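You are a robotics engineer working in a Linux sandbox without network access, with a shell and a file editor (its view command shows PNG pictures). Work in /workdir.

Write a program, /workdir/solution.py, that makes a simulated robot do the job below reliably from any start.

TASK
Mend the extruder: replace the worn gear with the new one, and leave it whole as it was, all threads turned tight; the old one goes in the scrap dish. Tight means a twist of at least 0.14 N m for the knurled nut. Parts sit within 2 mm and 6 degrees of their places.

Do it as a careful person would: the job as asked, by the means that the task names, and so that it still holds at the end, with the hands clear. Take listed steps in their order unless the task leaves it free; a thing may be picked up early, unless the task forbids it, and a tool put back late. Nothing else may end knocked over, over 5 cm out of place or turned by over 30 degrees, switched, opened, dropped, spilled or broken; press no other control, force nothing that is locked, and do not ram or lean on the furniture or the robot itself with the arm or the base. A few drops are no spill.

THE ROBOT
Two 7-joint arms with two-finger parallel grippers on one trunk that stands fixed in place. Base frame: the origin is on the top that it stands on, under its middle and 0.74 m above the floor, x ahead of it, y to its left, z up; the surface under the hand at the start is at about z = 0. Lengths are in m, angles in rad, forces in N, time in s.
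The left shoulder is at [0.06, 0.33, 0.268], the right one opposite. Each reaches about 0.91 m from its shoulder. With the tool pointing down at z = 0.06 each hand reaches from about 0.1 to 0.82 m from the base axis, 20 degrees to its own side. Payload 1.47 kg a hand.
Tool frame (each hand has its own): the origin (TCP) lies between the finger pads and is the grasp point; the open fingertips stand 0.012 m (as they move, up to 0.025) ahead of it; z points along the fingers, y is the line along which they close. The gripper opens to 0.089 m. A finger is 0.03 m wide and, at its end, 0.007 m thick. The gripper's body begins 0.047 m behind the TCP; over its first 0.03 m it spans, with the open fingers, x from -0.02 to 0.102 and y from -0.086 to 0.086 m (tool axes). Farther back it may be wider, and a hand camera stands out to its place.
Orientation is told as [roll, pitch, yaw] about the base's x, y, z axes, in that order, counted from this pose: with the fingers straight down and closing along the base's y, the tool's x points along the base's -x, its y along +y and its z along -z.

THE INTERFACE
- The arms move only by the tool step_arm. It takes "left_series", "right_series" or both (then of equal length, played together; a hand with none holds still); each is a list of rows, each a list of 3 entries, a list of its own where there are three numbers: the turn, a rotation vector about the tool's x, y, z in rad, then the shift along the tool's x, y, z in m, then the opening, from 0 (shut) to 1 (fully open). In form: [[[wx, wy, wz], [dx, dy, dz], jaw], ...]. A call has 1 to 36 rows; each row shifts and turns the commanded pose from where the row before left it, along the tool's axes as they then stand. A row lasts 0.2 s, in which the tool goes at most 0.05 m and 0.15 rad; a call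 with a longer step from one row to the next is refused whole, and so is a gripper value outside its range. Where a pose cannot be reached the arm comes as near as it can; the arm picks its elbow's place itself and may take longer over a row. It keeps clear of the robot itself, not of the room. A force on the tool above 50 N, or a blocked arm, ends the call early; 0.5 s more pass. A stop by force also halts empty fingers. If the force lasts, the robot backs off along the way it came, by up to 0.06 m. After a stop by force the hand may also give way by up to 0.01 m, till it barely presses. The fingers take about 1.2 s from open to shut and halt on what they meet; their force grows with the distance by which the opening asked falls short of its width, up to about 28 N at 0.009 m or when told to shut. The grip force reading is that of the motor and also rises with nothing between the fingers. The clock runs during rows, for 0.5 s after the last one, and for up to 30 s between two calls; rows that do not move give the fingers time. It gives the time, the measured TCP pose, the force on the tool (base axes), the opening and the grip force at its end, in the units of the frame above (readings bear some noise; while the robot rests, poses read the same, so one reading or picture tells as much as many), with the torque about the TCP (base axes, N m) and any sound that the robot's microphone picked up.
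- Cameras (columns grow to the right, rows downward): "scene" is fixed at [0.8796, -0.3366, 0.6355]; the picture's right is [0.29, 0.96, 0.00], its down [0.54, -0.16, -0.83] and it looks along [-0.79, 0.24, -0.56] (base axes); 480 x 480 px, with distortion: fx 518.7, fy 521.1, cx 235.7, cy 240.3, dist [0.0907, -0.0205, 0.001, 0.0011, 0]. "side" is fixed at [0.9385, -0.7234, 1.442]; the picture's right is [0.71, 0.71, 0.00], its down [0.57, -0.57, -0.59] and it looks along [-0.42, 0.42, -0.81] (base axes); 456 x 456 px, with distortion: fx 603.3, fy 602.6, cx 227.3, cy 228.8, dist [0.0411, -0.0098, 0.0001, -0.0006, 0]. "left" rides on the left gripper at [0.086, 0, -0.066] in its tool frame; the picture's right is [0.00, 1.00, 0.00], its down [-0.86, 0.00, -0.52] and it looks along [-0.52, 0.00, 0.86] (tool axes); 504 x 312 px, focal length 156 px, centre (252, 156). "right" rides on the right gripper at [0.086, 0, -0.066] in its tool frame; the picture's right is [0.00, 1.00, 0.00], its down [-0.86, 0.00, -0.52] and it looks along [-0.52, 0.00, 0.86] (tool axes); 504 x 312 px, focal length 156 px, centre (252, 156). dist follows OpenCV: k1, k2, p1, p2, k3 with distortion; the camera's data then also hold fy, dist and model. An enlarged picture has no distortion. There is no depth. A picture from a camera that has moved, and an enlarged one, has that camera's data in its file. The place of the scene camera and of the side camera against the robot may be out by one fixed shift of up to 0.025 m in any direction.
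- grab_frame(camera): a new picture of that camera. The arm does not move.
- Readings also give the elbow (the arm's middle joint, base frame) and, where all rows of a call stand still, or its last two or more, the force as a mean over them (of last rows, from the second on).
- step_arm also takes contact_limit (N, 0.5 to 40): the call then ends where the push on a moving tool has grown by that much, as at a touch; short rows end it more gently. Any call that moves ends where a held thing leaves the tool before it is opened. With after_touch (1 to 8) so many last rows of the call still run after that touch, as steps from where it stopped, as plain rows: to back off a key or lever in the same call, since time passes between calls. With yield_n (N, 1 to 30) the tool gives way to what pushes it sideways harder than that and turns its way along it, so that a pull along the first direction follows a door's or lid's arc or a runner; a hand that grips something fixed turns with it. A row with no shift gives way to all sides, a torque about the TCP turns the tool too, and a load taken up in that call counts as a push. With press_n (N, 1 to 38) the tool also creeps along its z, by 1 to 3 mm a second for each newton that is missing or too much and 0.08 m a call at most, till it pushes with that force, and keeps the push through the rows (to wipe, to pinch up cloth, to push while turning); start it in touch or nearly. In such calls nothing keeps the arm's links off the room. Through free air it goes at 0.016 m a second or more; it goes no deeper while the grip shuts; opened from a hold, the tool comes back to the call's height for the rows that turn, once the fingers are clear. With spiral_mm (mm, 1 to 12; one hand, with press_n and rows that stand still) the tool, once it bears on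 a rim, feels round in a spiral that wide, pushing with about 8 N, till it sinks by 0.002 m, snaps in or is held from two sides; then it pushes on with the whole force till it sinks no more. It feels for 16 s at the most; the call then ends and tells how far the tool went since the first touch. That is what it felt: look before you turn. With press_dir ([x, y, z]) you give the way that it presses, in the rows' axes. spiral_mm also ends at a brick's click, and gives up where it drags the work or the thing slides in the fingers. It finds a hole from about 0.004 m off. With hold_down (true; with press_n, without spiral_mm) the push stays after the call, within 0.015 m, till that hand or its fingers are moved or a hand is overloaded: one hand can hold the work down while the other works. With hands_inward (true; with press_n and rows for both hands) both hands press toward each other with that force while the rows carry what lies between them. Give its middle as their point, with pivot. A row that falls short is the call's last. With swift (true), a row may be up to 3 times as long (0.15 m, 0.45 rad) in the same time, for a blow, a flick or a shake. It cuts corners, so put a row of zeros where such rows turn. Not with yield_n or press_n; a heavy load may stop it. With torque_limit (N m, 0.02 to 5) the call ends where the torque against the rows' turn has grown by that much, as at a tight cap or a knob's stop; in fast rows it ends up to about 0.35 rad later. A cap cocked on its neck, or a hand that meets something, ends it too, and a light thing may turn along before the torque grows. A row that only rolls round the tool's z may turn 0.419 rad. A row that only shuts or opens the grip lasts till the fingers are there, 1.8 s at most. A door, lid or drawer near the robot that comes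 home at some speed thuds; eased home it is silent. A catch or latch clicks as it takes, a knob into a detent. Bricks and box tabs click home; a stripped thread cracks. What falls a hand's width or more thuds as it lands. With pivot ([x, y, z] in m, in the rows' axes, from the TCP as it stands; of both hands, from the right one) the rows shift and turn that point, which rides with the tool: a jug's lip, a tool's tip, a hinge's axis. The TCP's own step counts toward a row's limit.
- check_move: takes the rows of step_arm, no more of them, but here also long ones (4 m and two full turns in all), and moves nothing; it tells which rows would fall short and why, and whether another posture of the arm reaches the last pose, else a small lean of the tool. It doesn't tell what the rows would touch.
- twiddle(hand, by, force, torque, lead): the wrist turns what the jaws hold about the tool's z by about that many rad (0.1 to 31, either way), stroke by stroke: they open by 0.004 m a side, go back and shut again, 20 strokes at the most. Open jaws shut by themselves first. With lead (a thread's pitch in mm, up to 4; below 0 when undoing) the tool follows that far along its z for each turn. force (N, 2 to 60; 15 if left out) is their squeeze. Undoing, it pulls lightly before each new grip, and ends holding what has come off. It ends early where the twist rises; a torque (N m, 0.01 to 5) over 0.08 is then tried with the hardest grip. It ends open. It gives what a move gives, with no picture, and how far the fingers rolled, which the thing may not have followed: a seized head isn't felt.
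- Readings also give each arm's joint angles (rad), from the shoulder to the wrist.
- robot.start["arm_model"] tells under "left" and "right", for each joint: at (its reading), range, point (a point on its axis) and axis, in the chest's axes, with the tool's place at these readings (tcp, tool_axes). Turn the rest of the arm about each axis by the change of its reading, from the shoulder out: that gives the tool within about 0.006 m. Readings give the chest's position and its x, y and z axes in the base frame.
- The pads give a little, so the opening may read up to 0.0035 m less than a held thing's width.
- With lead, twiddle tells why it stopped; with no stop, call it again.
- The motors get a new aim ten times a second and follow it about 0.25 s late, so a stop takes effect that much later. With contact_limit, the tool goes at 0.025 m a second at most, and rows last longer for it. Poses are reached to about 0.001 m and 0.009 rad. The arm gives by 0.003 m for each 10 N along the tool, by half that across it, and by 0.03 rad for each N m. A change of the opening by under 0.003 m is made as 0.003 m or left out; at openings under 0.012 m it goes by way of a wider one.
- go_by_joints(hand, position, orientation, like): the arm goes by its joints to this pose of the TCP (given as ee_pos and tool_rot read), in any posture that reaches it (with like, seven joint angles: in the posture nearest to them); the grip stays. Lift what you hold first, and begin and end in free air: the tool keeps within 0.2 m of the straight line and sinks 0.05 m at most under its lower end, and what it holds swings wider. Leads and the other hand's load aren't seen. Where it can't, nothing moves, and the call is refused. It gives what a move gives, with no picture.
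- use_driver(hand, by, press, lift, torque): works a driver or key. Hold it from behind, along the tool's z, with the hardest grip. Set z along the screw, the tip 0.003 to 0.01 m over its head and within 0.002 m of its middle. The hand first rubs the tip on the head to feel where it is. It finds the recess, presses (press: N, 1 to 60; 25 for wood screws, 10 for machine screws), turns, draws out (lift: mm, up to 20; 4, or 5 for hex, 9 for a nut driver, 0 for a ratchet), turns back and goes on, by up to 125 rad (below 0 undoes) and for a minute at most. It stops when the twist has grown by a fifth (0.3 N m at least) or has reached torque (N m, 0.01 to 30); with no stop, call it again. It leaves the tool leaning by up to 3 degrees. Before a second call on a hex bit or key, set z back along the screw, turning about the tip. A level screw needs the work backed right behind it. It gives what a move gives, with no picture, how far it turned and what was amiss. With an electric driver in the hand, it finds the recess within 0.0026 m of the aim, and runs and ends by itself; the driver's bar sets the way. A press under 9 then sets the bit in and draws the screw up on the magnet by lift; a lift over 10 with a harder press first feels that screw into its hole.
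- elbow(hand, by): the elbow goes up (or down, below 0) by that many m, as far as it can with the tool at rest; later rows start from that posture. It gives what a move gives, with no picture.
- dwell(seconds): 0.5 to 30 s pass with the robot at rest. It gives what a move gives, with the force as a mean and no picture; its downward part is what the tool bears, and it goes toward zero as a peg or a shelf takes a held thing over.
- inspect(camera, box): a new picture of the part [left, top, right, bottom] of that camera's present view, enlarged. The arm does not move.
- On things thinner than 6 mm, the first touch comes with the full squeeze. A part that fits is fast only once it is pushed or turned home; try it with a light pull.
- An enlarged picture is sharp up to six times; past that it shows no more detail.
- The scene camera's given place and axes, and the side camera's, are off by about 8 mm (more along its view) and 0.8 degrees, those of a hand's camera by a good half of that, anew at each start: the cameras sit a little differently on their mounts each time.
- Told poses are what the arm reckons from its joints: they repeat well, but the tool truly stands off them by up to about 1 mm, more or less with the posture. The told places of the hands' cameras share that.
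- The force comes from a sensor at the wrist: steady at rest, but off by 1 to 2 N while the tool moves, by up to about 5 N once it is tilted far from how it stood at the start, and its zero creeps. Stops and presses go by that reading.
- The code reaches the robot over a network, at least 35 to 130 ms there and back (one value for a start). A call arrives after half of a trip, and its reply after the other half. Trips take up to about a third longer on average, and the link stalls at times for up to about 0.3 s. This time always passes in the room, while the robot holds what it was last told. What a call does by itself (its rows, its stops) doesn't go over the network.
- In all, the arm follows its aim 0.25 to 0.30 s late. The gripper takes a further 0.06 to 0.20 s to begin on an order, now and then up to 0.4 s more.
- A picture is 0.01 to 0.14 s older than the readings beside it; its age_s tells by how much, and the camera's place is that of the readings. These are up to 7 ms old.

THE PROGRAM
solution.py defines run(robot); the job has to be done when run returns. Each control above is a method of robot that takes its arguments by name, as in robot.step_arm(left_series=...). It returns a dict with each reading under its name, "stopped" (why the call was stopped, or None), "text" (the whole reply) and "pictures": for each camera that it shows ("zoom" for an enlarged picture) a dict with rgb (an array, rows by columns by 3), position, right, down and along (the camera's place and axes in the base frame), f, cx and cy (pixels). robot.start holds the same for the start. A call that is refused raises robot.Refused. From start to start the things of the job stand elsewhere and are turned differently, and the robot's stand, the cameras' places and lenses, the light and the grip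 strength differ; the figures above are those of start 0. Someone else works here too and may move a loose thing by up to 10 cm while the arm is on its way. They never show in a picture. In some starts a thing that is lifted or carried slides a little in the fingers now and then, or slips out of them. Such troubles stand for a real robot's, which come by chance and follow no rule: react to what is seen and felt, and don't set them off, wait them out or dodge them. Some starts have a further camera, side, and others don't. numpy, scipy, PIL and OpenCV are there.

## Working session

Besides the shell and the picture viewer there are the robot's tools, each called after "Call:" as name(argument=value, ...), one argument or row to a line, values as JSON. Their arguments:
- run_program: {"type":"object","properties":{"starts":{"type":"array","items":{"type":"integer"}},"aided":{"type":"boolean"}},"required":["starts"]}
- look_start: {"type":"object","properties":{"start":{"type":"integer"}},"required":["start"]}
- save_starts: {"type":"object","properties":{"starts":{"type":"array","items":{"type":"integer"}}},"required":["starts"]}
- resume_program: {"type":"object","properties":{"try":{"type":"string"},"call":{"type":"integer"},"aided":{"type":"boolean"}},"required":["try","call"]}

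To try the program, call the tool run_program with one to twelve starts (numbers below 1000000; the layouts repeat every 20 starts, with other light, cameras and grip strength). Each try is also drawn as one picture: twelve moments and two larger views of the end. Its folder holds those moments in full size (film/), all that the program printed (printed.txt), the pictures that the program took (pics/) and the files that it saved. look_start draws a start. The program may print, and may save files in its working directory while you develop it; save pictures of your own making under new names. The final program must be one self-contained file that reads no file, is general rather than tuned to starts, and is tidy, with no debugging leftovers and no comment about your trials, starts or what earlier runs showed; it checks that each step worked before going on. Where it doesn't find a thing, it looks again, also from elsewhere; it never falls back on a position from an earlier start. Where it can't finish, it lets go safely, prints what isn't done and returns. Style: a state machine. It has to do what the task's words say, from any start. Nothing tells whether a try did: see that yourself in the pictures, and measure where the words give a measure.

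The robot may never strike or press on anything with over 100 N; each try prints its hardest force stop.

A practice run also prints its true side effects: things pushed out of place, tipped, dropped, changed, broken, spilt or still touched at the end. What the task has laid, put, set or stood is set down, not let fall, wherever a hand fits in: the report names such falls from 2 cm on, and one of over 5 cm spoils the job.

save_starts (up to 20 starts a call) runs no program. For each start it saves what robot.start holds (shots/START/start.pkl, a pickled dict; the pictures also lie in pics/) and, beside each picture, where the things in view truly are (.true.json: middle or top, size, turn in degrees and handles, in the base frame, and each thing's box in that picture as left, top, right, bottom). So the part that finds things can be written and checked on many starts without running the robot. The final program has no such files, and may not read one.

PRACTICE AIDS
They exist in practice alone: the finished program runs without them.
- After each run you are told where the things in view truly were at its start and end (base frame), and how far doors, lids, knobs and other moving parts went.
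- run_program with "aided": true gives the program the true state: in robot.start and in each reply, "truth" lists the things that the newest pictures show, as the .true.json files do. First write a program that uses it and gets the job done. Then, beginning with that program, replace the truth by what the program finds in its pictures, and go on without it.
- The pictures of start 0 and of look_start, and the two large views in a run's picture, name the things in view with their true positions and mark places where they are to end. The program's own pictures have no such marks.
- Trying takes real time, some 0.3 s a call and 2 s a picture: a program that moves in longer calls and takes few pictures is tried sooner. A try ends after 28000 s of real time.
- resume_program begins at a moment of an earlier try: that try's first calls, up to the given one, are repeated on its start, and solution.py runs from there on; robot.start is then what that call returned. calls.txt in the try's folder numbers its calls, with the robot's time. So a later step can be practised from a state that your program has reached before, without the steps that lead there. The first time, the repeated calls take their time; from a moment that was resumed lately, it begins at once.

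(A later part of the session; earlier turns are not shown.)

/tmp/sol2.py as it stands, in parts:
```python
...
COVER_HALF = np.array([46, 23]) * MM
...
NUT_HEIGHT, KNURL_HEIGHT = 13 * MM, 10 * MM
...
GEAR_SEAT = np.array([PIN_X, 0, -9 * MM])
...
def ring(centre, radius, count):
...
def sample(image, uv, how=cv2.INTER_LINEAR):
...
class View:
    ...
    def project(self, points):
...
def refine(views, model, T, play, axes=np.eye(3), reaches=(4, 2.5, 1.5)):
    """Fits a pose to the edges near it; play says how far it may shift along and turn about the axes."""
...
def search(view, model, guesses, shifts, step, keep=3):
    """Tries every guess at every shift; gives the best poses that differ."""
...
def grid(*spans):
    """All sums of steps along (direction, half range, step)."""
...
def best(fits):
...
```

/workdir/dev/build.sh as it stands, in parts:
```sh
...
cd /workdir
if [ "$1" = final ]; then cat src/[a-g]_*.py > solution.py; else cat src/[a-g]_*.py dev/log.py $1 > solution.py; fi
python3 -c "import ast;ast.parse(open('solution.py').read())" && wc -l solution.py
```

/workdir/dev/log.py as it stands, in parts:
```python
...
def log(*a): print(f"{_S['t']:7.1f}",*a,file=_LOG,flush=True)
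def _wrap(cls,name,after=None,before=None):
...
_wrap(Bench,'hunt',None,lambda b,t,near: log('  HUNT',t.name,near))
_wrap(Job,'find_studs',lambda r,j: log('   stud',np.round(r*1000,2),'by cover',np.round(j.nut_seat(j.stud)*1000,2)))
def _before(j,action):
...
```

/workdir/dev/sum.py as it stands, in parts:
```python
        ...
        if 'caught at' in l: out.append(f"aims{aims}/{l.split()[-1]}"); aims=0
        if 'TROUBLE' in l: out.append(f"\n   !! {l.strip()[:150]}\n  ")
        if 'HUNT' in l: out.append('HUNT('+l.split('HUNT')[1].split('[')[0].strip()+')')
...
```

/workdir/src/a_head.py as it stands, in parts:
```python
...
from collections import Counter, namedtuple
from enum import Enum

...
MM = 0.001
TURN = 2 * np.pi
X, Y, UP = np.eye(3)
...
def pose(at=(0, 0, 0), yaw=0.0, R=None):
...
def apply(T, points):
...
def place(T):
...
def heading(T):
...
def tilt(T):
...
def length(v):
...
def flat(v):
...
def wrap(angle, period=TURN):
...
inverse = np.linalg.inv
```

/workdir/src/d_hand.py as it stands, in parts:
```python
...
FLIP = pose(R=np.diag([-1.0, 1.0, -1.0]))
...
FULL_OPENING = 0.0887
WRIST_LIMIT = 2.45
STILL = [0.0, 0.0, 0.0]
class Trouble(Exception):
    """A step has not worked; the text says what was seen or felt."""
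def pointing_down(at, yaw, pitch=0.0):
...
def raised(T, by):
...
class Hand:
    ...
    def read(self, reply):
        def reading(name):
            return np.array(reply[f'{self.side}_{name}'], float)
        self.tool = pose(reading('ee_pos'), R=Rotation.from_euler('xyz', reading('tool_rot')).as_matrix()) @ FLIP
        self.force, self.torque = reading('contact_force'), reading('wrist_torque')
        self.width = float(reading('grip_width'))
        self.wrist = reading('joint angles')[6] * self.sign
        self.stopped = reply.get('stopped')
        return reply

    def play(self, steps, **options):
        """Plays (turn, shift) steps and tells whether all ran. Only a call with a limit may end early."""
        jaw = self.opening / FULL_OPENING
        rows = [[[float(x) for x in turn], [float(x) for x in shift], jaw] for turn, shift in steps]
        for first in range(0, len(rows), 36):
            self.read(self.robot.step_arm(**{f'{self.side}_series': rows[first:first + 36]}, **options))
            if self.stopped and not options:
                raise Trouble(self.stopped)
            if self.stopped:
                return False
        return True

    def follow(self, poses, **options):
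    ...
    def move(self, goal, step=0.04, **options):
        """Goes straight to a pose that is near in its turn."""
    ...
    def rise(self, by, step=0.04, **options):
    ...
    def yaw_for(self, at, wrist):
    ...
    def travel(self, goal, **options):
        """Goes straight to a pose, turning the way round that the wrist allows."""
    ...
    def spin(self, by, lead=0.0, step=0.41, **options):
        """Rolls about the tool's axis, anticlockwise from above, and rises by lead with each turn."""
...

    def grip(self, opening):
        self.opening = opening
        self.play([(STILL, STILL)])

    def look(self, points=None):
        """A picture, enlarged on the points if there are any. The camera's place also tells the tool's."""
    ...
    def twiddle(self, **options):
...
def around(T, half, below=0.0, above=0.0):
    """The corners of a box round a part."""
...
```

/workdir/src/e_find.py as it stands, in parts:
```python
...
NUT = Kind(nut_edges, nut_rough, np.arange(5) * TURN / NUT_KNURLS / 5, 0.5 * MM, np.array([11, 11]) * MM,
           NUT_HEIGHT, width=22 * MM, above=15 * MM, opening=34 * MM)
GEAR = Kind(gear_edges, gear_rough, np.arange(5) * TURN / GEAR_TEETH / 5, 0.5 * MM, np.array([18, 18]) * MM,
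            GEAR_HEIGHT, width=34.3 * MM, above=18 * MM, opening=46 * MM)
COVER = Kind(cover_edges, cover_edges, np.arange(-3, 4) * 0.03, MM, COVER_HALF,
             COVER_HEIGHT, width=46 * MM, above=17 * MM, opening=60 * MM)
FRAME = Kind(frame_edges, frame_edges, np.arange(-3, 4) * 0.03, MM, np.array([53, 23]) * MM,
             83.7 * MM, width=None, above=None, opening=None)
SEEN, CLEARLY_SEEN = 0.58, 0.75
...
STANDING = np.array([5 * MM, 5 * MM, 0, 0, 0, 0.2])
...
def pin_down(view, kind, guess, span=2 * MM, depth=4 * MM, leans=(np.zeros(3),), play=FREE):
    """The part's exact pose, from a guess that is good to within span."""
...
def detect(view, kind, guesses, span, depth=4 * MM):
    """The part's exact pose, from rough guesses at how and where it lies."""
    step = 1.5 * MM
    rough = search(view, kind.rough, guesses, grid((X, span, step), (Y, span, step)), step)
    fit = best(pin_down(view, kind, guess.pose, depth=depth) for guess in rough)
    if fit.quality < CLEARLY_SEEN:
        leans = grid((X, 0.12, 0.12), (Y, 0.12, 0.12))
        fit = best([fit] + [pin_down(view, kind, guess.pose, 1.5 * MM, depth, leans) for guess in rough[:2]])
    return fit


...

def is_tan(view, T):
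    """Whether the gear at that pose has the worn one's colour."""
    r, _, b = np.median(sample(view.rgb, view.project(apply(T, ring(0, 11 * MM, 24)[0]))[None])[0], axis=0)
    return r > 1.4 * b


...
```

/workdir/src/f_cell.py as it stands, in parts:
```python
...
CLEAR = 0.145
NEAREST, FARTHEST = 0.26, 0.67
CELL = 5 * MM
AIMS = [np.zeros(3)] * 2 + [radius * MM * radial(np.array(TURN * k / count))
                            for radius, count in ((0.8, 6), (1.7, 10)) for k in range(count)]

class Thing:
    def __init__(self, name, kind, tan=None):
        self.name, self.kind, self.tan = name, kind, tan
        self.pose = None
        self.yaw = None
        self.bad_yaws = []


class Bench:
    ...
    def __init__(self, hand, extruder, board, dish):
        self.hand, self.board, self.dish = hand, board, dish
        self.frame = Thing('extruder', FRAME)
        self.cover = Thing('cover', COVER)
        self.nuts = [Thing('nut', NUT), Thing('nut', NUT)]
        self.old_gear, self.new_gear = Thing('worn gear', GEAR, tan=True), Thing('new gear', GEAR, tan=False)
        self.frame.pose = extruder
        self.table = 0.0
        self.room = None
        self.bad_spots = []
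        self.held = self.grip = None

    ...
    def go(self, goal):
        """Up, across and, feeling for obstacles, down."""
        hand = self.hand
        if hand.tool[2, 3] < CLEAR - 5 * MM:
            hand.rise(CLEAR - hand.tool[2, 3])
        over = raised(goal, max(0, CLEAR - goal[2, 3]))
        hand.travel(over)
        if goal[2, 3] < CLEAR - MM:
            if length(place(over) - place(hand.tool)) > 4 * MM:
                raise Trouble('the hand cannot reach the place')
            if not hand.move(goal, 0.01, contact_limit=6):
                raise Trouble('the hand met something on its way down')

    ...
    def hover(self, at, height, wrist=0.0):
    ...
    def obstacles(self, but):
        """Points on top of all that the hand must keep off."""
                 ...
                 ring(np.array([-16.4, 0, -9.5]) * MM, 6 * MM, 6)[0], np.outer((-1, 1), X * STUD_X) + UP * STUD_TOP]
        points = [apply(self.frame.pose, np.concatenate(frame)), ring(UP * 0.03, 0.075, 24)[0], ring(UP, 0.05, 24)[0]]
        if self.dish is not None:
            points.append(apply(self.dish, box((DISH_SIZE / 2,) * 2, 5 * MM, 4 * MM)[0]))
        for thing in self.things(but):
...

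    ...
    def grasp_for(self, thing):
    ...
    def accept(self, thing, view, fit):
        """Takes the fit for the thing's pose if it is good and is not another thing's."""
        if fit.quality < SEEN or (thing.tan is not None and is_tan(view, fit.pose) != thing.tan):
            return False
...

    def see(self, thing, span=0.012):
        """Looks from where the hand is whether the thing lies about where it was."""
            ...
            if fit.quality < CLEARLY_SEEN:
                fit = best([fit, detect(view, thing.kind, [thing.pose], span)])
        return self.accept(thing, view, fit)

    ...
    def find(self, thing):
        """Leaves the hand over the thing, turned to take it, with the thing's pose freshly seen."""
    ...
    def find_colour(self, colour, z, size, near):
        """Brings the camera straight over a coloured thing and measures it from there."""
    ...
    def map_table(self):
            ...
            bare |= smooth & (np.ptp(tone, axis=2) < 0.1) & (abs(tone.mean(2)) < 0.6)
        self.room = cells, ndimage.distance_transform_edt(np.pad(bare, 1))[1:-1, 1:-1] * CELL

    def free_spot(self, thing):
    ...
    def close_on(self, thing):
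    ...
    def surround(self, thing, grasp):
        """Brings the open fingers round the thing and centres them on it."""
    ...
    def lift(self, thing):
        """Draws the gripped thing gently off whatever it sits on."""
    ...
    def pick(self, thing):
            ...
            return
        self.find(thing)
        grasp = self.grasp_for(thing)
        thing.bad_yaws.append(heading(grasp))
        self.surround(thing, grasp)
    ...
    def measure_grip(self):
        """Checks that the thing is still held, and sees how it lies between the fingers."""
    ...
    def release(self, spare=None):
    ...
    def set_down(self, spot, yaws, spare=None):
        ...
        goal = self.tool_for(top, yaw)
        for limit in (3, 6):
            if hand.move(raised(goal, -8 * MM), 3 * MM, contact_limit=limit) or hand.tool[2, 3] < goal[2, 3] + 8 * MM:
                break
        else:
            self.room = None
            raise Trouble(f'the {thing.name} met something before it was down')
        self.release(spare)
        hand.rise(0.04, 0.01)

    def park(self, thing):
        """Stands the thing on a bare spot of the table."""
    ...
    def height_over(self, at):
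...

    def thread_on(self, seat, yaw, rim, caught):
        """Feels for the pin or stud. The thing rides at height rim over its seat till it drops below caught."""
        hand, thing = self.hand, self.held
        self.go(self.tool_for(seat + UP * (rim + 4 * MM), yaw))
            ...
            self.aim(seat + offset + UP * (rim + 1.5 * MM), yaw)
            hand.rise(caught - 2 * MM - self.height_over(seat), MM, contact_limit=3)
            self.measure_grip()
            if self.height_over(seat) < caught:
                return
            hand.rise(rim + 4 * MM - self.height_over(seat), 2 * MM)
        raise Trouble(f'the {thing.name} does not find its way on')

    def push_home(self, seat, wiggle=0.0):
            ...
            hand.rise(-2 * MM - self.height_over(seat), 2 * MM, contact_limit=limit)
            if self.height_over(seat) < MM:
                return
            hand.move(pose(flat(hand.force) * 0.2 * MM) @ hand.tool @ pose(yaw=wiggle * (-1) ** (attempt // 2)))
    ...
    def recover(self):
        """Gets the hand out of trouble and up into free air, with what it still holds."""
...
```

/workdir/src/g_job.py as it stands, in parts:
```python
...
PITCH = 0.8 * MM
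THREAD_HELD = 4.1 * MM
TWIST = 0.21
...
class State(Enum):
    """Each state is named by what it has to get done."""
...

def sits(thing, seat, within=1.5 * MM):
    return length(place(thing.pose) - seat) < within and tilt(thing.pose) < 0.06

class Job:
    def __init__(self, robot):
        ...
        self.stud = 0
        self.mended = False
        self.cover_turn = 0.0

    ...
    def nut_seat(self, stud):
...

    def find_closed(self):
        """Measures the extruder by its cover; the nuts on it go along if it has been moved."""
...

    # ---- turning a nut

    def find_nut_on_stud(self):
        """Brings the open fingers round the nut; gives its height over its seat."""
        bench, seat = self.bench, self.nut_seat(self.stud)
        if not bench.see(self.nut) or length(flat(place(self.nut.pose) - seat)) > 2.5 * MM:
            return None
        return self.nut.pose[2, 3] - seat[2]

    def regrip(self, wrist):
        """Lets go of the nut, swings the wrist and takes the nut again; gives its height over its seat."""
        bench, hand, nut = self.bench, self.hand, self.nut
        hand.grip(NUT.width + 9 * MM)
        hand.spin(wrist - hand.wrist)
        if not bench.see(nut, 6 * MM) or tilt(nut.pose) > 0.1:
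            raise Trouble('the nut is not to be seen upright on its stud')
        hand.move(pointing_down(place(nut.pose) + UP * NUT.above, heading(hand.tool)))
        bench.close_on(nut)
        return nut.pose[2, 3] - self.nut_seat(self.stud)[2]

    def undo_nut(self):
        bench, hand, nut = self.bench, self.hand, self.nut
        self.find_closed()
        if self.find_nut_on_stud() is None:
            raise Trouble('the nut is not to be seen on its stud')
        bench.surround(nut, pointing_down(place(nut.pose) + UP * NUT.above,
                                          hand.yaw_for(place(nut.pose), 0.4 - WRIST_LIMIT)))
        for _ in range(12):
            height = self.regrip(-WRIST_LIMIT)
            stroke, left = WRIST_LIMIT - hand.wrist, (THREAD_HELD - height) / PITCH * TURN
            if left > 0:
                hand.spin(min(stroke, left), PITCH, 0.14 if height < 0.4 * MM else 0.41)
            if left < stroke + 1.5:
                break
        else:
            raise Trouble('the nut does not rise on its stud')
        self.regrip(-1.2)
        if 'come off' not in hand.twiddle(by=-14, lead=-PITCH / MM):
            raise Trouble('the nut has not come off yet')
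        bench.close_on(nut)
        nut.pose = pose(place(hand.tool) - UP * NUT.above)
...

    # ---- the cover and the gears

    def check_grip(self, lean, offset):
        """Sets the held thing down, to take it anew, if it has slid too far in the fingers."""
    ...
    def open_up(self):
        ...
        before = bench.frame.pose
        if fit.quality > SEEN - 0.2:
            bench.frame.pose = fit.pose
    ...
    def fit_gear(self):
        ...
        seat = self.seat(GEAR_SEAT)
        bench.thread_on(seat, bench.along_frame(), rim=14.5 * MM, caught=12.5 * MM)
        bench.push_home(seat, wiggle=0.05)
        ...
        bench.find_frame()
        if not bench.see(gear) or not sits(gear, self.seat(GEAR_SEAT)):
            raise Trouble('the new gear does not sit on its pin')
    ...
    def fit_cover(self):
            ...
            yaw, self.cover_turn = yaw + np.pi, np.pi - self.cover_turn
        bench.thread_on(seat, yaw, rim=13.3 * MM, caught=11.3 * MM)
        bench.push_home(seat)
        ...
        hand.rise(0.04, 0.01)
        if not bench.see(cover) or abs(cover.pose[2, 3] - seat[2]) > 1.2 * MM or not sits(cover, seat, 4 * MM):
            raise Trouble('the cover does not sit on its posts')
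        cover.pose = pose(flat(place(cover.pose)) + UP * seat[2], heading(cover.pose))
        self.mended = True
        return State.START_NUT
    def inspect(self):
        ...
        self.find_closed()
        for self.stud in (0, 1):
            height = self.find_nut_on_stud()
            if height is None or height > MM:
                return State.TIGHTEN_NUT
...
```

```bash
cd /workdir && python3 - <<'E'
def edit(p,*pairs):
    s=open(p).read()
    for a,b in pairs:
        assert s.count(a)==1,(p,a,s.count(a))
        s=s.replace(a,b)
    open(p,'w').write(s)
edit('src/d_hand.py',
("""        self.wrist = reading('joint angles')[6] * self.sign
""","""        self.joints = reading('joint angles')
        self.wrist = self.joints[6] * self.sign
"""),
("""    def play(self, steps, **options):
        \"\"\"Plays (turn, shift) steps and tells whether all ran. Only a call with a limit may end early.\"\"\"
        jaw = self.opening / FULL_OPENING
        rows = [[[float(x) for x in turn], [float(x) for x in shift], jaw] for turn, shift in steps]
        for first in range(0, len(rows), 36):
            self.read(self.robot.step_arm(**{f'{self.side}_series': rows[first:first + 36]}, **options))
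""","""    def series(self, steps):
        jaw = self.opening / FULL_OPENING
        return {f'{self.side}_series': [[list(map(float, turn)), list(map(float, shift)), jaw] for turn, shift in steps]}

    def play(self, steps, **options):
        \"\"\"Plays (turn, shift) steps and tells whether all ran. Only a call with a limit may end early.\"\"\"
        for first in range(0, len(steps), 36):
            self.read(self.robot.step_arm(**self.series(steps[first:first + 36]), **options))
"""),
("""    def grip(self, opening):
""","""    def free_turn(self, wrist):
        \"\"\"The roll toward that angle of the wrist, as far as the rest of the robot leaves room for it.\"\"\"
        for by in (wrist - self.wrist) * np.linspace(1, 0.15, 7):
            steps = [(-UP * (by + 0.15 * np.sign(by)) / 6, STILL)] * 6
            if 'fall short' not in self.robot.check_move(**self.series(steps))['text']:
                return by
        return 0.0

    def unwind(self):
        \"\"\"Takes the arm back to its usual posture, high over the table, if its shoulder has wound up.\"\"\"
        if abs(self.joints[2]) > 1.4:
            self.rise(0.28 - self.tool[2, 3])
            usual = self.joints * (1, 0, 0, 1, 0, 1, 1) + np.eye(7)[0] * self.joints[2]
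            orientation = Rotation.from_matrix((self.tool @ FLIP)[:3, :3]).as_euler('xyz')
            with suppress(self.robot.Refused):
                self.read(self.robot.go_by_joints(hand=self.side, position=place(self.tool).tolist(),
                                                  orientation=orientation.tolist(), like=usual.tolist()))

    def grip(self, opening):
"""))
edit('src/a_head.py',("from enum import Enum","from contextlib import suppress\nfrom enum import Enum"))
edit('src/e_find.py',
("""    rough = search(view, kind.rough, guesses, grid((X, span, step), (Y, span, step)), step)
    fit = best(pin_down(view, kind, guess.pose, depth=depth) for guess in rough)
""","""    shifts = grid((X, span, step), (Y, span, step))
    rough = search(view, kind.rough, guesses, shifts, step)
    plain = search(view, kind.rough, guesses[:1], shifts, step, keep=2) if len(guesses) > 1 else []
    fit = best(pin_down(view, kind, guess.pose, depth=depth) for guess in rough + plain)
"""),
("""    \"\"\"The part's exact pose, from rough guesses at how and where it lies.\"\"\"""","""    \"\"\"The part's exact pose, from rough guesses at how and where it lies, the likeliest first.\"\"\""""),
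("""def is_tan(view, T):
    \"\"\"Whether the gear at that pose has the worn one's colour.\"\"\"
    r, _, b = np.median(sample(view.rgb, view.project(apply(T, ring(0, 11 * MM, 24)[0]))[None])[0], axis=0)
    return r > 1.4 * b
""","""def is_warm(view, kind, T):
    \"\"\"Whether the part's top is red or tan rather than white or grey.\"\"\"
    points = apply(T, ring(0, 0.75 * kind.half[1], 24)[0])
    r, _, b = np.median(sample(view.rgb, view.project(points)[None])[0], axis=0)
    return r > 1.4 * b
"""))
edit('src/f_cell.py',
("""    def __init__(self, name, kind, tan=None):
        self.name, self.kind, self.tan = name, kind, tan
""","""    def __init__(self, name, kind, warm=None, seen=SEEN):
        self.name, self.kind, self.warm, self.seen = name, kind, warm, seen
"""),
("Thing('extruder', FRAME)","Thing('extruder', FRAME, seen=0.45)"),
("Thing('cover', COVER)","Thing('cover', COVER, warm=True)"),
("GEAR, tan=True), Thing('new gear', GEAR, tan=False)","GEAR, warm=True), Thing('new gear', GEAR, warm=False)"),
("fit.quality < SEEN or (thing.tan is not None and is_tan(view, fit.pose) != thing.tan)","fit.quality < thing.seen or thing.warm not in (None, is_warm(view, thing.kind, fit.pose))"),
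("""        hand.travel(over)
""","""        hand.travel(over)
        if hand.unwind():
            hand.travel(over)
"""),
("""        points = [apply(self.frame.pose, np.concatenate(frame)), ring(UP * 0.03, 0.075, 24)[0], ring(UP, 0.05, 24)[0]]
""","""        robot = [ring(UP * 0.03, 0.075, 24)[0], ring(UP, 0.05, 24)[0],
                 ring(self.hand.shoulder * (1, -1, 1), 0.12, 48)[0]]
        points = [apply(self.frame.pose, np.concatenate(frame)), *robot]
"""),
("""                fit = best([fit, detect(view, thing.kind, [thing.pose], span)])
""","""                level = pose(place(thing.pose), heading(thing.pose))
                fit = best([fit, detect(view, thing.kind, [level, thing.pose][:1 + (tilt(thing.pose) > 0.1)], span)])
"""),
("""        self.room = cells, ndimage.distance_transform_edt(np.pad(bare, 1))[1:-1, 1:-1] * CELL
""","""        room = ndimage.distance_transform_edt(np.pad(bare, 1))[1:-1, 1:-1] * CELL
        areas = ndimage.label(room > 0.02)[0]
        beside = areas[(length(flat(cells - place(self.frame.pose))) < 0.11) & (cells[..., 0] < self.frame.pose[0, 3])]
        self.room = cells, room * np.isin(areas, beside[beside > 0])
"""),
("""        for limit in (3, 6):
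            if hand.move(raised(goal, -8 * MM), 3 * MM, contact_limit=limit) or hand.tool[2, 3] < goal[2, 3] + 8 * MM:
                break
        else:
""","""        for limit in (3, 6):
            if hand.move(raised(goal, -10 * MM), 3 * MM, contact_limit=limit):
                self.measure_grip()
                raise Trouble(f'nothing bears the {thing.name} there')
            if hand.tool[2, 3] < goal[2, 3] + 8 * MM:
                break
        else:
"""),
("""    def thread_on(self, seat, yaw, rim, caught):
        \"\"\"Feels for the pin or stud. The thing rides at height rim over its seat till it drops below caught.\"\"\"
""","""    def thread_on(self, seat, yaw, rim, holds=None):
        \"\"\"Feels for the pin or stud. The thing rides at height rim over its seat till it drops on, or holds.\"\"\"
"""),
("""            hand.rise(caught - 2 * MM - self.height_over(seat), MM, contact_limit=3)
            self.measure_grip()
            if self.height_over(seat) < caught:
                return
            hand.rise(rim + 4 * MM - self.height_over(seat), 2 * MM)
""","""            hand.rise(rim - 4 * MM - self.height_over(seat), MM, contact_limit=3)
            if holds() if holds else self.height_over(seat) < rim - 2 * MM:
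                return
            hand.rise(rim + 3 * MM - self.height_over(seat), 2 * MM)
"""),
("""            if self.height_over(seat) < MM:
""","""            if self.height_over(seat) < SEATED:
"""),
("CELL = 5 * MM\n","CELL = 5 * MM\nSEATED = 1.5 * MM\n"))
edit('src/d_hand.py',("""        if abs(self.joints[2]) > 1.4:
            self.rise(0.28 - self.tool[2, 3])
            usual = self.joints * (1, 0, 0, 1, 0, 1, 1) + np.eye(7)[0] * self.joints[2]
            orientation = Rotation.from_matrix((self.tool @ FLIP)[:3, :3]).as_euler('xyz')
            with suppress(self.robot.Refused):
                self.read(self.robot.go_by_joints(hand=self.side, position=place(self.tool).tolist(),
                                                  orientation=orientation.tolist(), like=usual.tolist()))
""","""        if abs(self.joints[2]) < 1.4:
            return False
        self.rise(0.28 - self.tool[2, 3])
        usual = self.joints * (1, 0, 0, 1, 0, 1, 1) + np.eye(7)[0] * self.joints[2]
        orientation = Rotation.from_matrix((self.tool @ FLIP)[:3, :3]).as_euler('xyz')
        with suppress(self.robot.Refused):
            self.read(self.robot.go_by_joints(hand=self.side, position=place(self.tool).tolist(),
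                                              orientation=orientation.tolist(), like=usual.tolist()))
        return True
"""))
s=open('src/g_job.py').read()
a=s.index("    # ---- turning a nut"); b=s.index("    # ---- the cover and the gears")
s=s[:a]+'''    # ---- turning a nut

    def nut_height(self):
        """How far the nut stands over its seat, or None if it is not upright on its stud."""
        off = place(self.nut.pose) - self.nut_seat(self.stud)
        return off[2] if length(flat(off)) < 3 * MM and tilt(self.nut.pose) < 0.1 else None

    def sight_nut(self):
        """Looks from above whether the nut is on its stud."""
        self.find_closed()
        self.bench.hover(self.nut_seat(self.stud), CLEAR)
        return self.bench.see(self.nut) and self.nut_height() is not None

    def surround_nut(self):
        self.bench.surround(self.nut, pointing_down(place(self.nut.pose) + UP * NUT.above, heading(self.hand.tool)))

    def regrip(self, wrist):
        """Lets go of the nut, swings the wrist and takes the nut again; gives its height over its seat."""
        bench, hand, nut = self.bench, self.hand, self.nut
        hand.grip(NUT.width + 9 * MM)
        hand.spin(hand.free_turn(wrist))
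        if not bench.see(nut, 6 * MM) or tilt(nut.pose) > 0.1:
            raise Trouble('the nut is not to be seen upright on its stud')
        hand.move(pointing_down(place(nut.pose) + UP * NUT.above, heading(hand.tool)))
        bench.close_on(nut)
        return nut.pose[2, 3] - self.nut_seat(self.stud)[2]

    def undo_nut(self):
        bench, hand, nut = self.bench, self.hand, self.nut
        if not self.sight_nut():
            bench.find(nut)
            if self.nut_height() is None:
                return State.START_NUT if self.mended else State.PARK_NUT
        self.surround_nut()
        if not self.gauged:
            bench.frame.pose = bench.cover.pose = raised(bench.frame.pose, nut.pose[2, 3] - self.nut_seat(0)[2])
            self.gauged = True
        for _ in range(20):
            height = self.regrip(-WRIST_LIMIT)
            stroke, left = hand.free_turn(WRIST_LIMIT), (THREAD_HELD - height) / PITCH * TURN
            if left > 0:
                hand.spin(min(stroke, left), PITCH, 0.14 if height < 0.4 * MM else 0.41)
            if left < stroke + 1.5:
                break
        else:
            raise Trouble('the nut does not rise on its stud')
        self.regrip(-1.2)
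        if 'come off' not in hand.twiddle(by=-14, lead=-PITCH / MM):
            raise Trouble('the nut has not come off yet')
        bench.close_on(nut)
        nut.pose = pose(place(hand.tool) - UP * NUT.above)
        bench.lift(nut)
        return State.START_NUT if self.mended else State.PARK_NUT

    def park_nut(self):
        self.bench.park(self.nut)
        self.stud = 1 - self.stud
        return State.UNDO_NUT if self.stud else State.PARK_COVER

    def find_stud(self):
        """Measures the stud that is due from two sides, past the nut in the hand; gives the nut's seat."""
        bench, hand = self.bench, self.hand
        views, over = [], flat(self.nut_seat(self.stud)) + UP * CLEAR
        for first in (True, False):
            yaw = hand.yaw_for(over, 0.4) if first else heading(hand.tool) + hand.free_turn(WRIST_LIMIT - 0.2)
            bench.go(pointing_down(over, yaw) @ pose(-0.015 * X))
            views.append(hand.look(around(bench.frame.pose, COVER_HALF + 5 * MM, 0, NUT_HEIGHT)))
        cover = pin_down(views[-1], COVER, bench.cover.pose, 6 * MM, play=STANDING)
        if cover.quality < SEEN - 0.1:
            self.find_closed()
            raise Trouble('the extruder has been moved')
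        self.take_cover_pose(cover.pose)
        guess = pose(self.nut_seat(self.stud) - UP * NUT_HEIGHT)
        fit = best(refine(views, stud_edges, pose(shift) @ guess, STANDING * (1, 1, 0, 0, 0, 0))
                   for shift in grid((X, 0.6 * MM, 0.6 * MM), (Y, 0.6 * MM, 0.6 * MM)))
        agrees = fit.quality > 0.4 and length(place(fit.pose) - place(guess)) < 1.5 * MM
        return place(fit.pose if agrees else guess) + UP * NUT_HEIGHT

    def takes_thread(self):
        """Turns the nut with a light push, and tries it with a light pull."""
        bench, hand = self.bench, self.hand
        bench.measure_grip()
        axis, start = pose(place(hand.tool @ bench.grip)), raised(hand.tool, -MM)
        turns = np.linspace(0, hand.free_turn(-WRIST_LIMIT), 36)
        hand.follow([hand.tool] + [axis @ pose(UP * PITCH * a / TURN, a) @ inverse(axis) @ start for a in turns])
        if not hand.rise(4 * MM, 0.5 * MM, contact_limit=3):
            return True
        hand.rise(6 * MM, 2 * MM)
        hand.spin(-turns[-1])
        return False

    def start_nut(self):
        bench, hand, nut = self.bench, self.hand, self.nut
        if bench.held is not nut:
            bench.find(nut)
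            if self.nut_height() is not None:
                return State.TIGHTEN_NUT
        bench.pick(nut)
        seat = self.find_stud()
        self.check_grip(0.1, 3 * MM)
        bench.thread_on(seat, heading(hand.tool), 5.4 * MM, self.takes_thread)
        bench.release(9 * MM)
        return State.TIGHTEN_NUT

    def tighten_nut(self):
        bench, hand, nut = self.bench, self.hand, self.nut
        if length(place(hand.tool) - place(nut.pose)) > 0.025:
            if not self.sight_nut():
                return State.START_NUT
            self.surround_nut()
        for _ in range(20):
            height = self.regrip(WRIST_LIMIT)
            if not hand.spin(hand.free_turn(-WRIST_LIMIT), PITCH, 0.41 if height > MM else 0.2, torque_limit=0.1):
                break
        if self.regrip(1.2) > SEATED:
            bench.recover()
            return State.UNDO_NUT
        for _ in range(4):
            if 'torque asked for' in hand.twiddle(by=0.5, lead=PITCH / MM, force=30, torque=TWIST):
                break
            self.regrip(1.2)
        else:
            raise Trouble('the nut is down, but the twist has not risen enough')
        hand.grip(NUT.opening)
        hand.rise(0.03, 0.01)
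        self.stud = 1 - self.stud
        return State.START_NUT if self.stud else State.INSPECT

'''+s[b:]
open('src/g_job.py','w').write(s)
a=s.index("    def find_closed(self)"); b=s.index("    # ---- turning a nut")
s=s[:a]+'''    def take_cover_pose(self, T):
        """The cover on its posts tells where the extruder is; the nuts on it go along."""
        bench, before = self.bench, self.bench.frame.pose
        bench.cover.pose = pose(flat(place(T)) + UP * before[2, 3], heading(T))
        bench.frame.pose = bench.cover.pose @ pose(yaw=-self.cover_turn)
        for nut in bench.nuts:
            if nut is not bench.held and length(place(nut.pose) - place(before)) < 0.045:
                nut.pose = bench.frame.pose @ inverse(before) @ nut.pose

    def find_closed(self):
        """Measures the extruder by its cover."""
        bench, before = self.bench, self.bench.cover.pose
        bench.hover(place(before), CLEAR)
        if not bench.see(bench.cover):
            found = bench.find_colour('red', before[2, 3], 2 * COVER_HALF, place(before))
            self.take_cover_pose(pose(place(found), heading(before) + wrap(heading(found) - heading(before), np.pi)))
            bench.hover(place(found), CLEAR)
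            if not bench.see(bench.cover):
                raise Trouble('the cover cannot be seen clearly')
        self.take_cover_pose(bench.cover.pose)

'''+s[b:]
open('src/g_job.py','w').write(s)
edit('src/g_job.py',
("        self.mended = False\n","        self.gauged = self.mended = False\n"),
("rim=14.5 * MM, caught=12.5 * MM","14.5 * MM"),
("rim=13.3 * MM, caught=11.3 * MM","13.3 * MM"),
("def sits(thing, seat, within=1.5 * MM):\n    return length(place(thing.pose) - seat) < within and tilt(thing.pose) < 0.06",
 "def sits(thing, seat, within):\n    off = place(thing.pose) - seat\n    return length(flat(off)) < within and abs(off[2]) < 2.5 * MM and tilt(thing.pose) < 0.06"),
("not sits(gear, self.seat(GEAR_SEAT))","not sits(gear, self.seat(GEAR_SEAT), 2 * MM)"),
("if not bench.see(cover) or abs(cover.pose[2, 3] - seat[2]) > 1.2 * MM or not sits(cover, seat, 4 * MM):","if not bench.see(cover) or not sits(cover, seat, 4 * MM):"),
("        cover.pose = pose(flat(place(cover.pose)) + UP * seat[2], heading(cover.pose))\n","        self.take_cover_pose(cover.pose)\n"),
("""        self.find_closed()
        for self.stud in (0, 1):
            height = self.find_nut_on_stud()
            if height is None or height > MM:
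""","""        for self.stud in (0, 1):
            if not self.sight_nut() or self.nut_height() > 2 * MM:
"""),
("fit.quality > SEEN - 0.2","fit.quality > bench.frame.seen"))
edit('src/f_cell.py',("""        self.find(thing)
        grasp = self.grasp_for(thing)
""","""        self.find(thing)
        grasp = self.grasp_for(thing)
"""))
edit('dev/log.py',("_wrap(Job,'find_studs'","_wrap(Hand,'free_turn',lambda r,h,w: abs(r-(w-h.wrist))>.01 and log('   LIMITED',w,r))\n_wrap(Hand,'unwind',lambda r,h: r and log('   UNWOUND',h.joints))\n_wrap(Job,'takes_thread',lambda r,j: log('   takes',r),lambda j: log('   touch at',round(j.bench.height_over(j.nut_seat(j.stud))*1000,2)))\n_wrap(Job,'find_stud'"))
edit('dev/sum.py',("        if 'TROUBLE'","        if 'UNWOUND' in l: out.append('UNWOUND')\n        if 'LIMITED' in l and 'LIM' not in out: out.append('LIM')\n        if 'touch at' in l: out.append('t'+l.split()[-1])\n        if 'TROUBLE'"))
E
dev/build.sh
```

```text
1417 solution.py
```

Call:
run_program(
  starts=[1,4,5,6,10,11],
)

```text
start 1: the program ran to its end; ended at 706 s after 540 calls; force stops 0; side effects: none; picture: runs/025_start1/film.png
truly, at the start (base frame, m): extruder middle [0.214, -0.116, 0.045], turned 52.0 degrees; new gear middle [0.313, 0.089, 0.015], turned 116.0 degrees; extruder cover middle [0.217, -0.113, 0.08], turned 52.0 degrees; knurled nut middle [0.194, -0.142, 0.09], turned 52.0 degrees; knurled nut middle [0.239, -0.084, 0.09], turned 52.0 degrees; worn gear middle [0.22, -0.108, 0.067], turned 52.0 degrees; scrap dish top [0.242, 0.044, 0.01], turned -54.0 degrees; scrap dish middle [0.242, 0.044, 0.017], turned 126.0 degrees; parts board middle [0.264, 0.064, 0.009], turned 116.0 degrees
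truly, at the end (base frame, m): extruder middle [0.212, -0.115, 0.045], turned 49.0 degrees; new gear middle [0.219, -0.107, 0.067], turned -24.0 degrees; extruder cover middle [0.215, -0.112, 0.08], turned 49.0 degrees; knurled nut middle [0.191, -0.14, 0.09], turned -140.0 degrees; knurled nut middle [0.239, -0.084, 0.09], turned 110.0 degrees; worn gear middle [0.242, 0.044, 0.019], turned 39.0 degrees; scrap dish top [0.242, 0.044, 0.01], turned -54.0 degrees; scrap dish middle [0.242, 0.044, 0.017], turned 126.0 degrees; parts board middle [0.264, 0.064, 0.009], turned 116.0 degrees; orange t-shirt middle [0.285, 0.466, 0.026], its own corners (two of the hem, then the upper outer ends) [[0.374, 0.419, 0.002], [0.257, 0.537, 0.002], [0.238, 0.515, 0.016], [0.308, 0.392, 0.001]], the middle of its top edge [0.177, 0.53, 0.008], 20% lying open
The extruder is mended.

start 4: the program ran to its end; ended at 636 s after 482 calls; force stops 0; side effects: none; picture: runs/025_start4/film.png
truly, at the start (base frame, m): extruder middle [0.363, -0.018, 0.045], turned 176.0 degrees; new gear middle [0.307, 0.195, 0.009], turned 108.0 degrees; extruder cover middle [0.359, -0.018, 0.08], turned 176.0 degrees; knurled nut middle [0.396, -0.02, 0.09], turned 176.0 degrees; knurled nut middle [0.322, -0.015, 0.09], turned 176.0 degrees; worn gear middle [0.353, -0.017, 0.067], turned 176.0 degrees; scrap dish top [0.196, 0.153, 0.01], turned -81.0 degrees; parts board middle [0.209, 0.195, 0.009], turned 135.0 degrees; scrap dish middle [0.196, 0.153, 0.017], turned 99.0 degrees
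truly, at the end (base frame, m): extruder middle [0.363, -0.019, 0.045], turned 176.0 degrees; new gear middle [0.353, -0.018, 0.067], turned 52.0 degrees; extruder cover middle [0.358, -0.019, 0.08], turned 176.0 degrees; knurled nut middle [0.396, -0.021, 0.09], turned -157.0 degrees; knurled nut middle [0.502, 0.031, 0.007], turned 78.0 degrees; worn gear middle [0.195, 0.153, 0.019], turned -171.0 degrees; scrap dish top [0.196, 0.153, 0.01], turned -81.0 degrees; scrap dish middle [0.196, 0.153, 0.017], turned 99.0 degrees; parts board middle [0.209, 0.195, 0.009], turned 135.0 degrees
start_nut: the extruder has been moved
start_nut: the extruder has been moved
start_nut: the extruder has been moved
start_nut: the extruder has been moved
start_nut: the extruder has been moved
start_nut: the extruder has been moved
Not done: putting the nuts back, tightening the nuts, the last check

start 5: the program ran to its end; ended at 738 s after 540 calls; force stops 0; side effects: none; picture: runs/025_start5/film.png
truly, at the start (base frame, m): extruder middle [0.262, -0.18, 0.045], turned 39.0 degrees; new gear middle [0.301, 0.043, 0.015], turned -18.0 degrees; extruder cover middle [0.265, -0.177, 0.08], turned 39.0 degrees; knurled nut middle [0.236, -0.2, 0.09], turned 39.0 degrees; knurled nut middle [0.293, -0.154, 0.09], turned 39.0 degrees; worn gear middle [0.269, -0.173, 0.067], turned 39.0 degrees; scrap dish top [0.212, 0.022, 0.01], turned 148.0 degrees; scrap dish middle [0.212, 0.022, 0.017], turned -32.0 degrees; parts board middle [0.239, 0.011, 0.009], turned 114.0 degrees
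truly, at the end (base frame, m): extruder middle [0.259, -0.174, 0.045], turned 39.0 degrees; new gear middle [0.266, -0.168, 0.067], turned -22.0 degrees; extruder cover middle [0.262, -0.172, 0.08], turned 39.0 degrees; knurled nut middle [0.233, -0.195, 0.09], turned 75.0 degrees; knurled nut middle [0.291, -0.148, 0.09], turned -29.0 degrees; worn gear middle [0.213, 0.025, 0.019], turned 139.0 degrees; scrap dish top [0.213, 0.023, 0.01], turned 148.0 degrees; scrap dish middle [0.213, 0.023, 0.017], turned -32.0 degrees; parts board middle [0.239, 0.011, 0.009], turned 114.0 degrees
start_nut: the nut is not between the fingers
The extruder is mended.

start 6: the program ran to its end; ended at 750 s after 534 calls; force stops 0; side effects: none; picture: runs/025_start6/film.png
truly, at the start (base frame, m): extruder middle [0.267, -0.045, 0.045], turned -179.0 degrees; new gear middle [0.353, 0.145, 0.01], turned 147.0 degrees; extruder cover middle [0.263, -0.045, 0.08], turned -179.0 degrees; knurled nut middle [0.3, -0.045, 0.09], turned -179.0 degrees; knurled nut middle [0.226, -0.046, 0.09], turned -179.0 degrees; worn gear middle [0.257, -0.046, 0.067], turned -179.0 degrees; scrap dish top [0.168, 0.084, 0.009], turned 33.0 degrees; parts board middle [0.246, 0.15, 0.009], turned 93.0 degrees; scrap dish middle [0.168, 0.083, 0.016], turned -147.0 degrees
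truly, at the end (base frame, m): extruder middle [0.266, -0.046, 0.045], turned -179.0 degrees; new gear middle [0.256, -0.046, 0.067], turned -21.0 degrees; extruder cover middle [0.262, -0.046, 0.08], turned -179.0 degrees; knurled nut middle [0.225, -0.046, 0.09], turned -64.0 degrees; knurled nut middle [0.299, -0.045, 0.09], turned -39.0 degrees; worn gear middle [0.169, 0.083, 0.018], turned -145.0 degrees; scrap dish top [0.168, 0.086, 0.009], turned 33.0 degrees; scrap dish middle [0.168, 0.085, 0.016], turned -147.0 degrees; parts board middle [0.246, 0.15, 0.009], turned 93.0 degrees; orange t-shirt middle [0.235, 0.566, 0.026], its own corners (two of the hem, then the upper outer ends) [[0.324, 0.519, 0.002], [0.207, 0.637, 0.002], [0.188, 0.615, 0.016], [0.258, 0.492, 0.001]], the middle of its top edge [0.127, 0.63, 0.008], 20% lying open
start_nut: the nut is not between the fingers
The extruder is mended.

start 10: the program ran to its end; ended at 732 s after 526 calls; force stops 0; side effects: none; picture: runs/025_start10/film.png
truly, at the start (base frame, m): extruder middle [0.4, -0.118, 0.045], turned 32.0 degrees; new gear middle [0.407, 0.12, 0.015], turned 144.0 degrees; extruder cover middle [0.403, -0.116, 0.08], turned 32.0 degrees; knurled nut middle [0.372, -0.136, 0.09], turned 32.0 degrees; knurled nut middle [0.435, -0.097, 0.09], turned 32.0 degrees; worn gear middle [0.408, -0.113, 0.067], turned 32.0 degrees; scrap dish top [0.282, 0.12, 0.009], turned 134.0 degrees; parts board middle [0.33, 0.077, 0.009], turned 118.0 degrees; scrap dish middle [0.282, 0.121, 0.016], turned -46.0 degrees
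truly, at the end (base frame, m): extruder middle [0.4, -0.119, 0.045], turned 30.0 degrees; new gear middle [0.408, -0.114, 0.067], turned 118.0 degrees; extruder cover middle [0.403, -0.117, 0.08], turned 30.0 degrees; knurled nut middle [0.371, -0.136, 0.09], turned 138.0 degrees; knurled nut middle [0.435, -0.099, 0.09], turned -8.0 degrees; worn gear middle [0.286, 0.151, 0.015], turned 36.0 degrees; scrap dish top [0.293, 0.137, 0.008], turned 121.0 degrees; scrap dish middle [0.293, 0.137, 0.015], turned -59.0 degrees; parts board middle [0.33, 0.077, 0.009], turned 118.0 degrees; orange t-shirt middle [0.335, 0.516, 0.026], its own corners (two of the hem, then the upper outer ends) [[0.424, 0.469, 0.002], [0.307, 0.587, 0.002], [0.288, 0.565, 0.016], [0.358, 0.442, 0.001]], the middle of its top edge [0.227, 0.58, 0.008], 20% lying open
The extruder is mended.

start 11: the program ran to its end; ended at 708 s after 520 calls; force stops 0; side effects: none; picture: runs/025_start11/film.png
truly, at the start (base frame, m): extruder middle [0.34, -0.141, 0.045], turned 8.0 degrees; new gear middle [0.351, 0.049, 0.015], turned -104.0 degrees; extruder cover middle [0.344, -0.14, 0.08], turned 8.0 degrees; knurled nut middle [0.307, -0.145, 0.09], turned 8.0 degrees; knurled nut middle [0.381, -0.135, 0.09], turned 8.0 degrees; worn gear middle [0.35, -0.139, 0.067], turned 8.0 degrees; scrap dish top [0.244, 0.023, 0.01], turned -96.0 degrees; scrap dish middle [0.244, 0.023, 0.017], turned 84.0 degrees; parts board middle [0.309, 0.009, 0.009], turned 71.0 degrees
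truly, at the end (base frame, m): extruder middle [0.34, -0.137, 0.045], turned 8.0 degrees; new gear middle [0.35, -0.136, 0.067], turned -48.0 degrees; extruder cover middle [0.344, -0.137, 0.08], turned 8.0 degrees; knurled nut middle [0.308, -0.142, 0.09], turned 113.0 degrees; knurled nut middle [0.381, -0.132, 0.09], turned -40.0 degrees; worn gear middle [0.243, 0.025, 0.019], turned -96.0 degrees; scrap dish top [0.243, 0.023, 0.01], turned -96.0 degrees; scrap dish middle [0.243, 0.023, 0.017], turned 84.0 degrees; parts board middle [0.309, 0.009, 0.009], turned 71.0 degrees
The extruder is mended.
```

```bash
cd /workdir; python3 dev/sum.py runs/025* | cut -c1-330 | awk '!/^ *$/' | grep -v "extruder has been moved"; dev/lg 025_start10 312 345 | grep -v patch| head -32; dev/lg 025_start4 585 600 | head -12
```

```text
025_start1 l t 706.4 elbow -0.081 misfit0.45 HUNT(new gear) aims2/10.12 aims1/8.5 t4.16 aims1/3.86 tw:ok0.017 t4.3 aims1/4.05 tw:ok0.157
025_start10 r t 731.5 elbow -0.03 misfit0.57 HUNT(new gear) rej(369.0,new gear v60 False) aims1/10.46 aims1/8.45 t4.46 aims1/3.86 tw:ok0.279 t4.49 aims1/3.82 tw:NO0.506 tw:ok0.017 rej(719.7,worn gear v124 False) rej(722.3,worn gear v125 False) HUNT(worn gear)
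025_start11 l t 708.1 elbow -0.0419 misfit0.35 HUNT(new gear) aims1/10.21 aims1/10.08 t4.61 aims1/4.1 tw:ok0.157 t4.92 aims1/4.13 tw:ok0.157
025_start4 r t 635.9 elbow -0.0379 misfit0.88 HUNT(new gear) rej(354.7,new gear v62 False) aims1/9.89 aims1/9.68 t3.77 aims1/2.99 tw:ok0.175 
025_start5 l t 738.3 elbow -0.057 misfit0.53 HUNT(new gear) aims1/10.44 aims1/8.91 t4.64 aims1/4.3 tw:ok0.017 rej(569.0,nut v100 False q0.23) 
   !! 569.0 TROUBLE start_nut Trouble('the nut is not between the fingers')
   rej(577.9,nut v101 False q0.14) HUNT(nut) t4.93 aims1/4.59 tw:NO0.506 tw:ok0.017
025_start6 r t 749.5 elbow -0.0679 misfit0.83 HUNT(new gear) rej(366.5,new gear v59 False) rej(366.5,new gear v60 False) rej(366.5,new gear v61 False) rej(366.5,new gear v62 False) rej(372.8,new gear v64 False) rej(376.1,new gear v66 False) rej(376.1,new gear v67 False) rej(376.1,new gear v68 False) rej(376.1,new gear v69 False)
   !! 467.9 TROUBLE start_nut Trouble('the nut is not between the fingers')
   rej(476.7,nut v95 False q0.13) HUNT(nut) t4.43 aims1/3.94 tw:ok0.035 t4.51 aims1/4.04 tw:ok0.017
 312.3 . r [ 404.2 -115.7 124.7] y-2.57 wr0.07 q3 0.67 ex0.08 F [0.6 0. 0.1] Tz 0.0 w 0.0601 
 314.1 . r [ 405. -114.7 99.8] y-2.57 wr0.02 q3 0.67 ex0.10 F [ 0.4 -0.2 0.3] Tz 0.0 w 0.0601 
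 314.1 accept cover v45 True q0.93 [ 404.31 -115.4 83.11] yaw 32.6 tilt [0.2 0.1]
 315.1 . r [ 403.3 -114.5 99.7] y-2.57 wr0.01 q3 0.68 ex0.10 F [0.3 0.2 0.2] Tz 0.0 w 0.0601 
 317.1 . r [ 403.2 -114.6 100. ] y-2.57 wr0.01 q3 0.68 ex0.10 F [0.3 0. 0.3] Tz 0.0 w 0.046 
 319.1 . r [ 402.9 -115. 120.3] y-2.57 wr0.05 q3 0.67 ex0.09 F [ 0.4 0.2 -0.7] Tz 0.0 w 0.046 
 319.1 grip cover v46 True q0.90 [ -0.09 0. -16.7 ] yaw 179.9 tilt [0.2 0.7] | at [ 403.52 -115.4 103.98]
 319.1 spot cover [ 0.43 -0.355 -0.0005]
 320.1 . r [ 403.1 -115. 145.3] y-2.57 wr0.08 q3 0.66 ex0.07 F [ 0.4 0.4 -0.7] Tz -0.01 w 0.046 
 322.2 . r [ 428.9 -355.4 143.7] y-3.10 wr0.18 q3 0.37 ex0.05 F [ 0.2 0.3 -0.5] Tz -0.01 w 0.046 
 326.2 . r [ 430.3 -353.6 59.3] y-3.10 wr0.08 q3 0.39 ex0.11 F [ 0.4 0.2 -0.4] Tz -0.01 w 0.046 
 326.2 grip cover v47 True q0.97 [ -0.08 -0. -16.71] yaw 179.9 tilt [0.2 0.5] | at [ 430.88 -354.05 42.72]
 329.9 . r [ 430.5 -354.3 23.7] y-3.09 wr0.01 q3 0.36 ex0.14 F [0.4 0. 0.8] Tz -0.01 w 0.046 stopped in row 14 (right hand): FORCE 
 331.1 . r [ 430.4 -354.3 23.7] y-3.09 wr0.01 q3 0.36 ex0.14 F [0.2 0. 0.3] Tz 0.0 w 0.0596 
 332.8 . r [ 430. -354.5 63.5] y-3.09 wr0.10 q3 0.38 ex0.11 F [0.2 0.3 0.3] Tz 0.0 w 0.0596 
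 332.8 accept cover v48 True q0.94 [ 431.05 -354.71 7.04] yaw 3.0 tilt [0.2 0. ]
 332.8 STATE scrap_gear 0 min elbow x -0.03
 334.2 . r [ 430.3 -353.7 145.4] y-3.09 wr0.18 q3 0.35 ex0.05 F [ 0.2 0. -0.2] Tz 0.0 w 0.0596 
 336.8 . r [ 353.2 -149.8 144.4] y-2.58 wr0.22 q3 0.62 ex-0.00 F [0. 0.2 0.4] Tz 0.0 w 0.0596 
 338.9 . r [ 407.8 -111.2 144.6] y-2.62 wr0.04 q3 0.70 ex0.07 F [0.3 0.2 0.3] Tz 0.0 w 0.0596 
 338.9 accept worn gear v50 True q0.86 [ 409.83 -112. 75.32] yaw 0.8 tilt [0.1 0.1]
 340.4 . r [ 407.7 -111.3 144.5] y-2.62 wr0.04 q3 0.70 ex0.07 F [0.3 0.1 0.5] Tz 0.0 w 0.0464 
 341.2 . r [ 410. -112. 145.3] y-2.61 wr0.05 q3 0.70 ex0.08 F [0.1 0.1 0. ] Tz 0.0 w 0.0464 
 343.7 . r [ 410.8 -111.6 118.7] y-2.61 wr0.00 q3 0.71 ex0.10 F [0.2 0.2 0.4] Tz 0.0 w 0.0464 
 585.9 . r [316.7 -31. 144. ] y-1.87 wr0.46 q3 0.31 ex0.06 F [-0.1 -0.5 -0.6] Tz 0.02 w 0.0212 
 589.2 . r [336.3 -17.3 144.2] y-0.07 wr2.23 q3 0.22 ex0.08 F [-0.1 -0.4 -0.7] Tz 0.01 w 0.0212 
 593.3 . r [358. -19.8 144. ] y-2.34 wr-0.00 q3 0.26 ex0.09 F [-0.3 -0.4 -0.5] Tz 0.01 w 0.0212 
 593.3 accept cover v111 True q0.81 [357.14 -19.53 84.03] yaw 176.1 tilt [-0.3 -0.6]
 593.3 TROUBLE start_nut Trouble('the extruder has been moved')
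 593.3 STATE recover 1 min elbow x -0.0379
 594.3 . r [358.1 -20.1 145.1] y-2.33 wr-0.00 q3 0.26 ex0.09 F [-0.4 -0.3 -0.6] Tz 0.01 w 0.0212 
 594.3 STATE start_nut 1 min elbow x -0.0379
 595.7 . r [315.2 -30.9 145.1] y-1.87 wr0.45 q3 0.27 ex0.06 F [-0.3 -0.5 -0.5] Tz 0.02 w 0.0212 
 599.0 . r [335.8 -17.7 144.9] y-0.06 wr2.25 q3 0.18 ex0.08 F [-0.2 -0.4 -0.6] Tz 0.01 w 0.0212 
```

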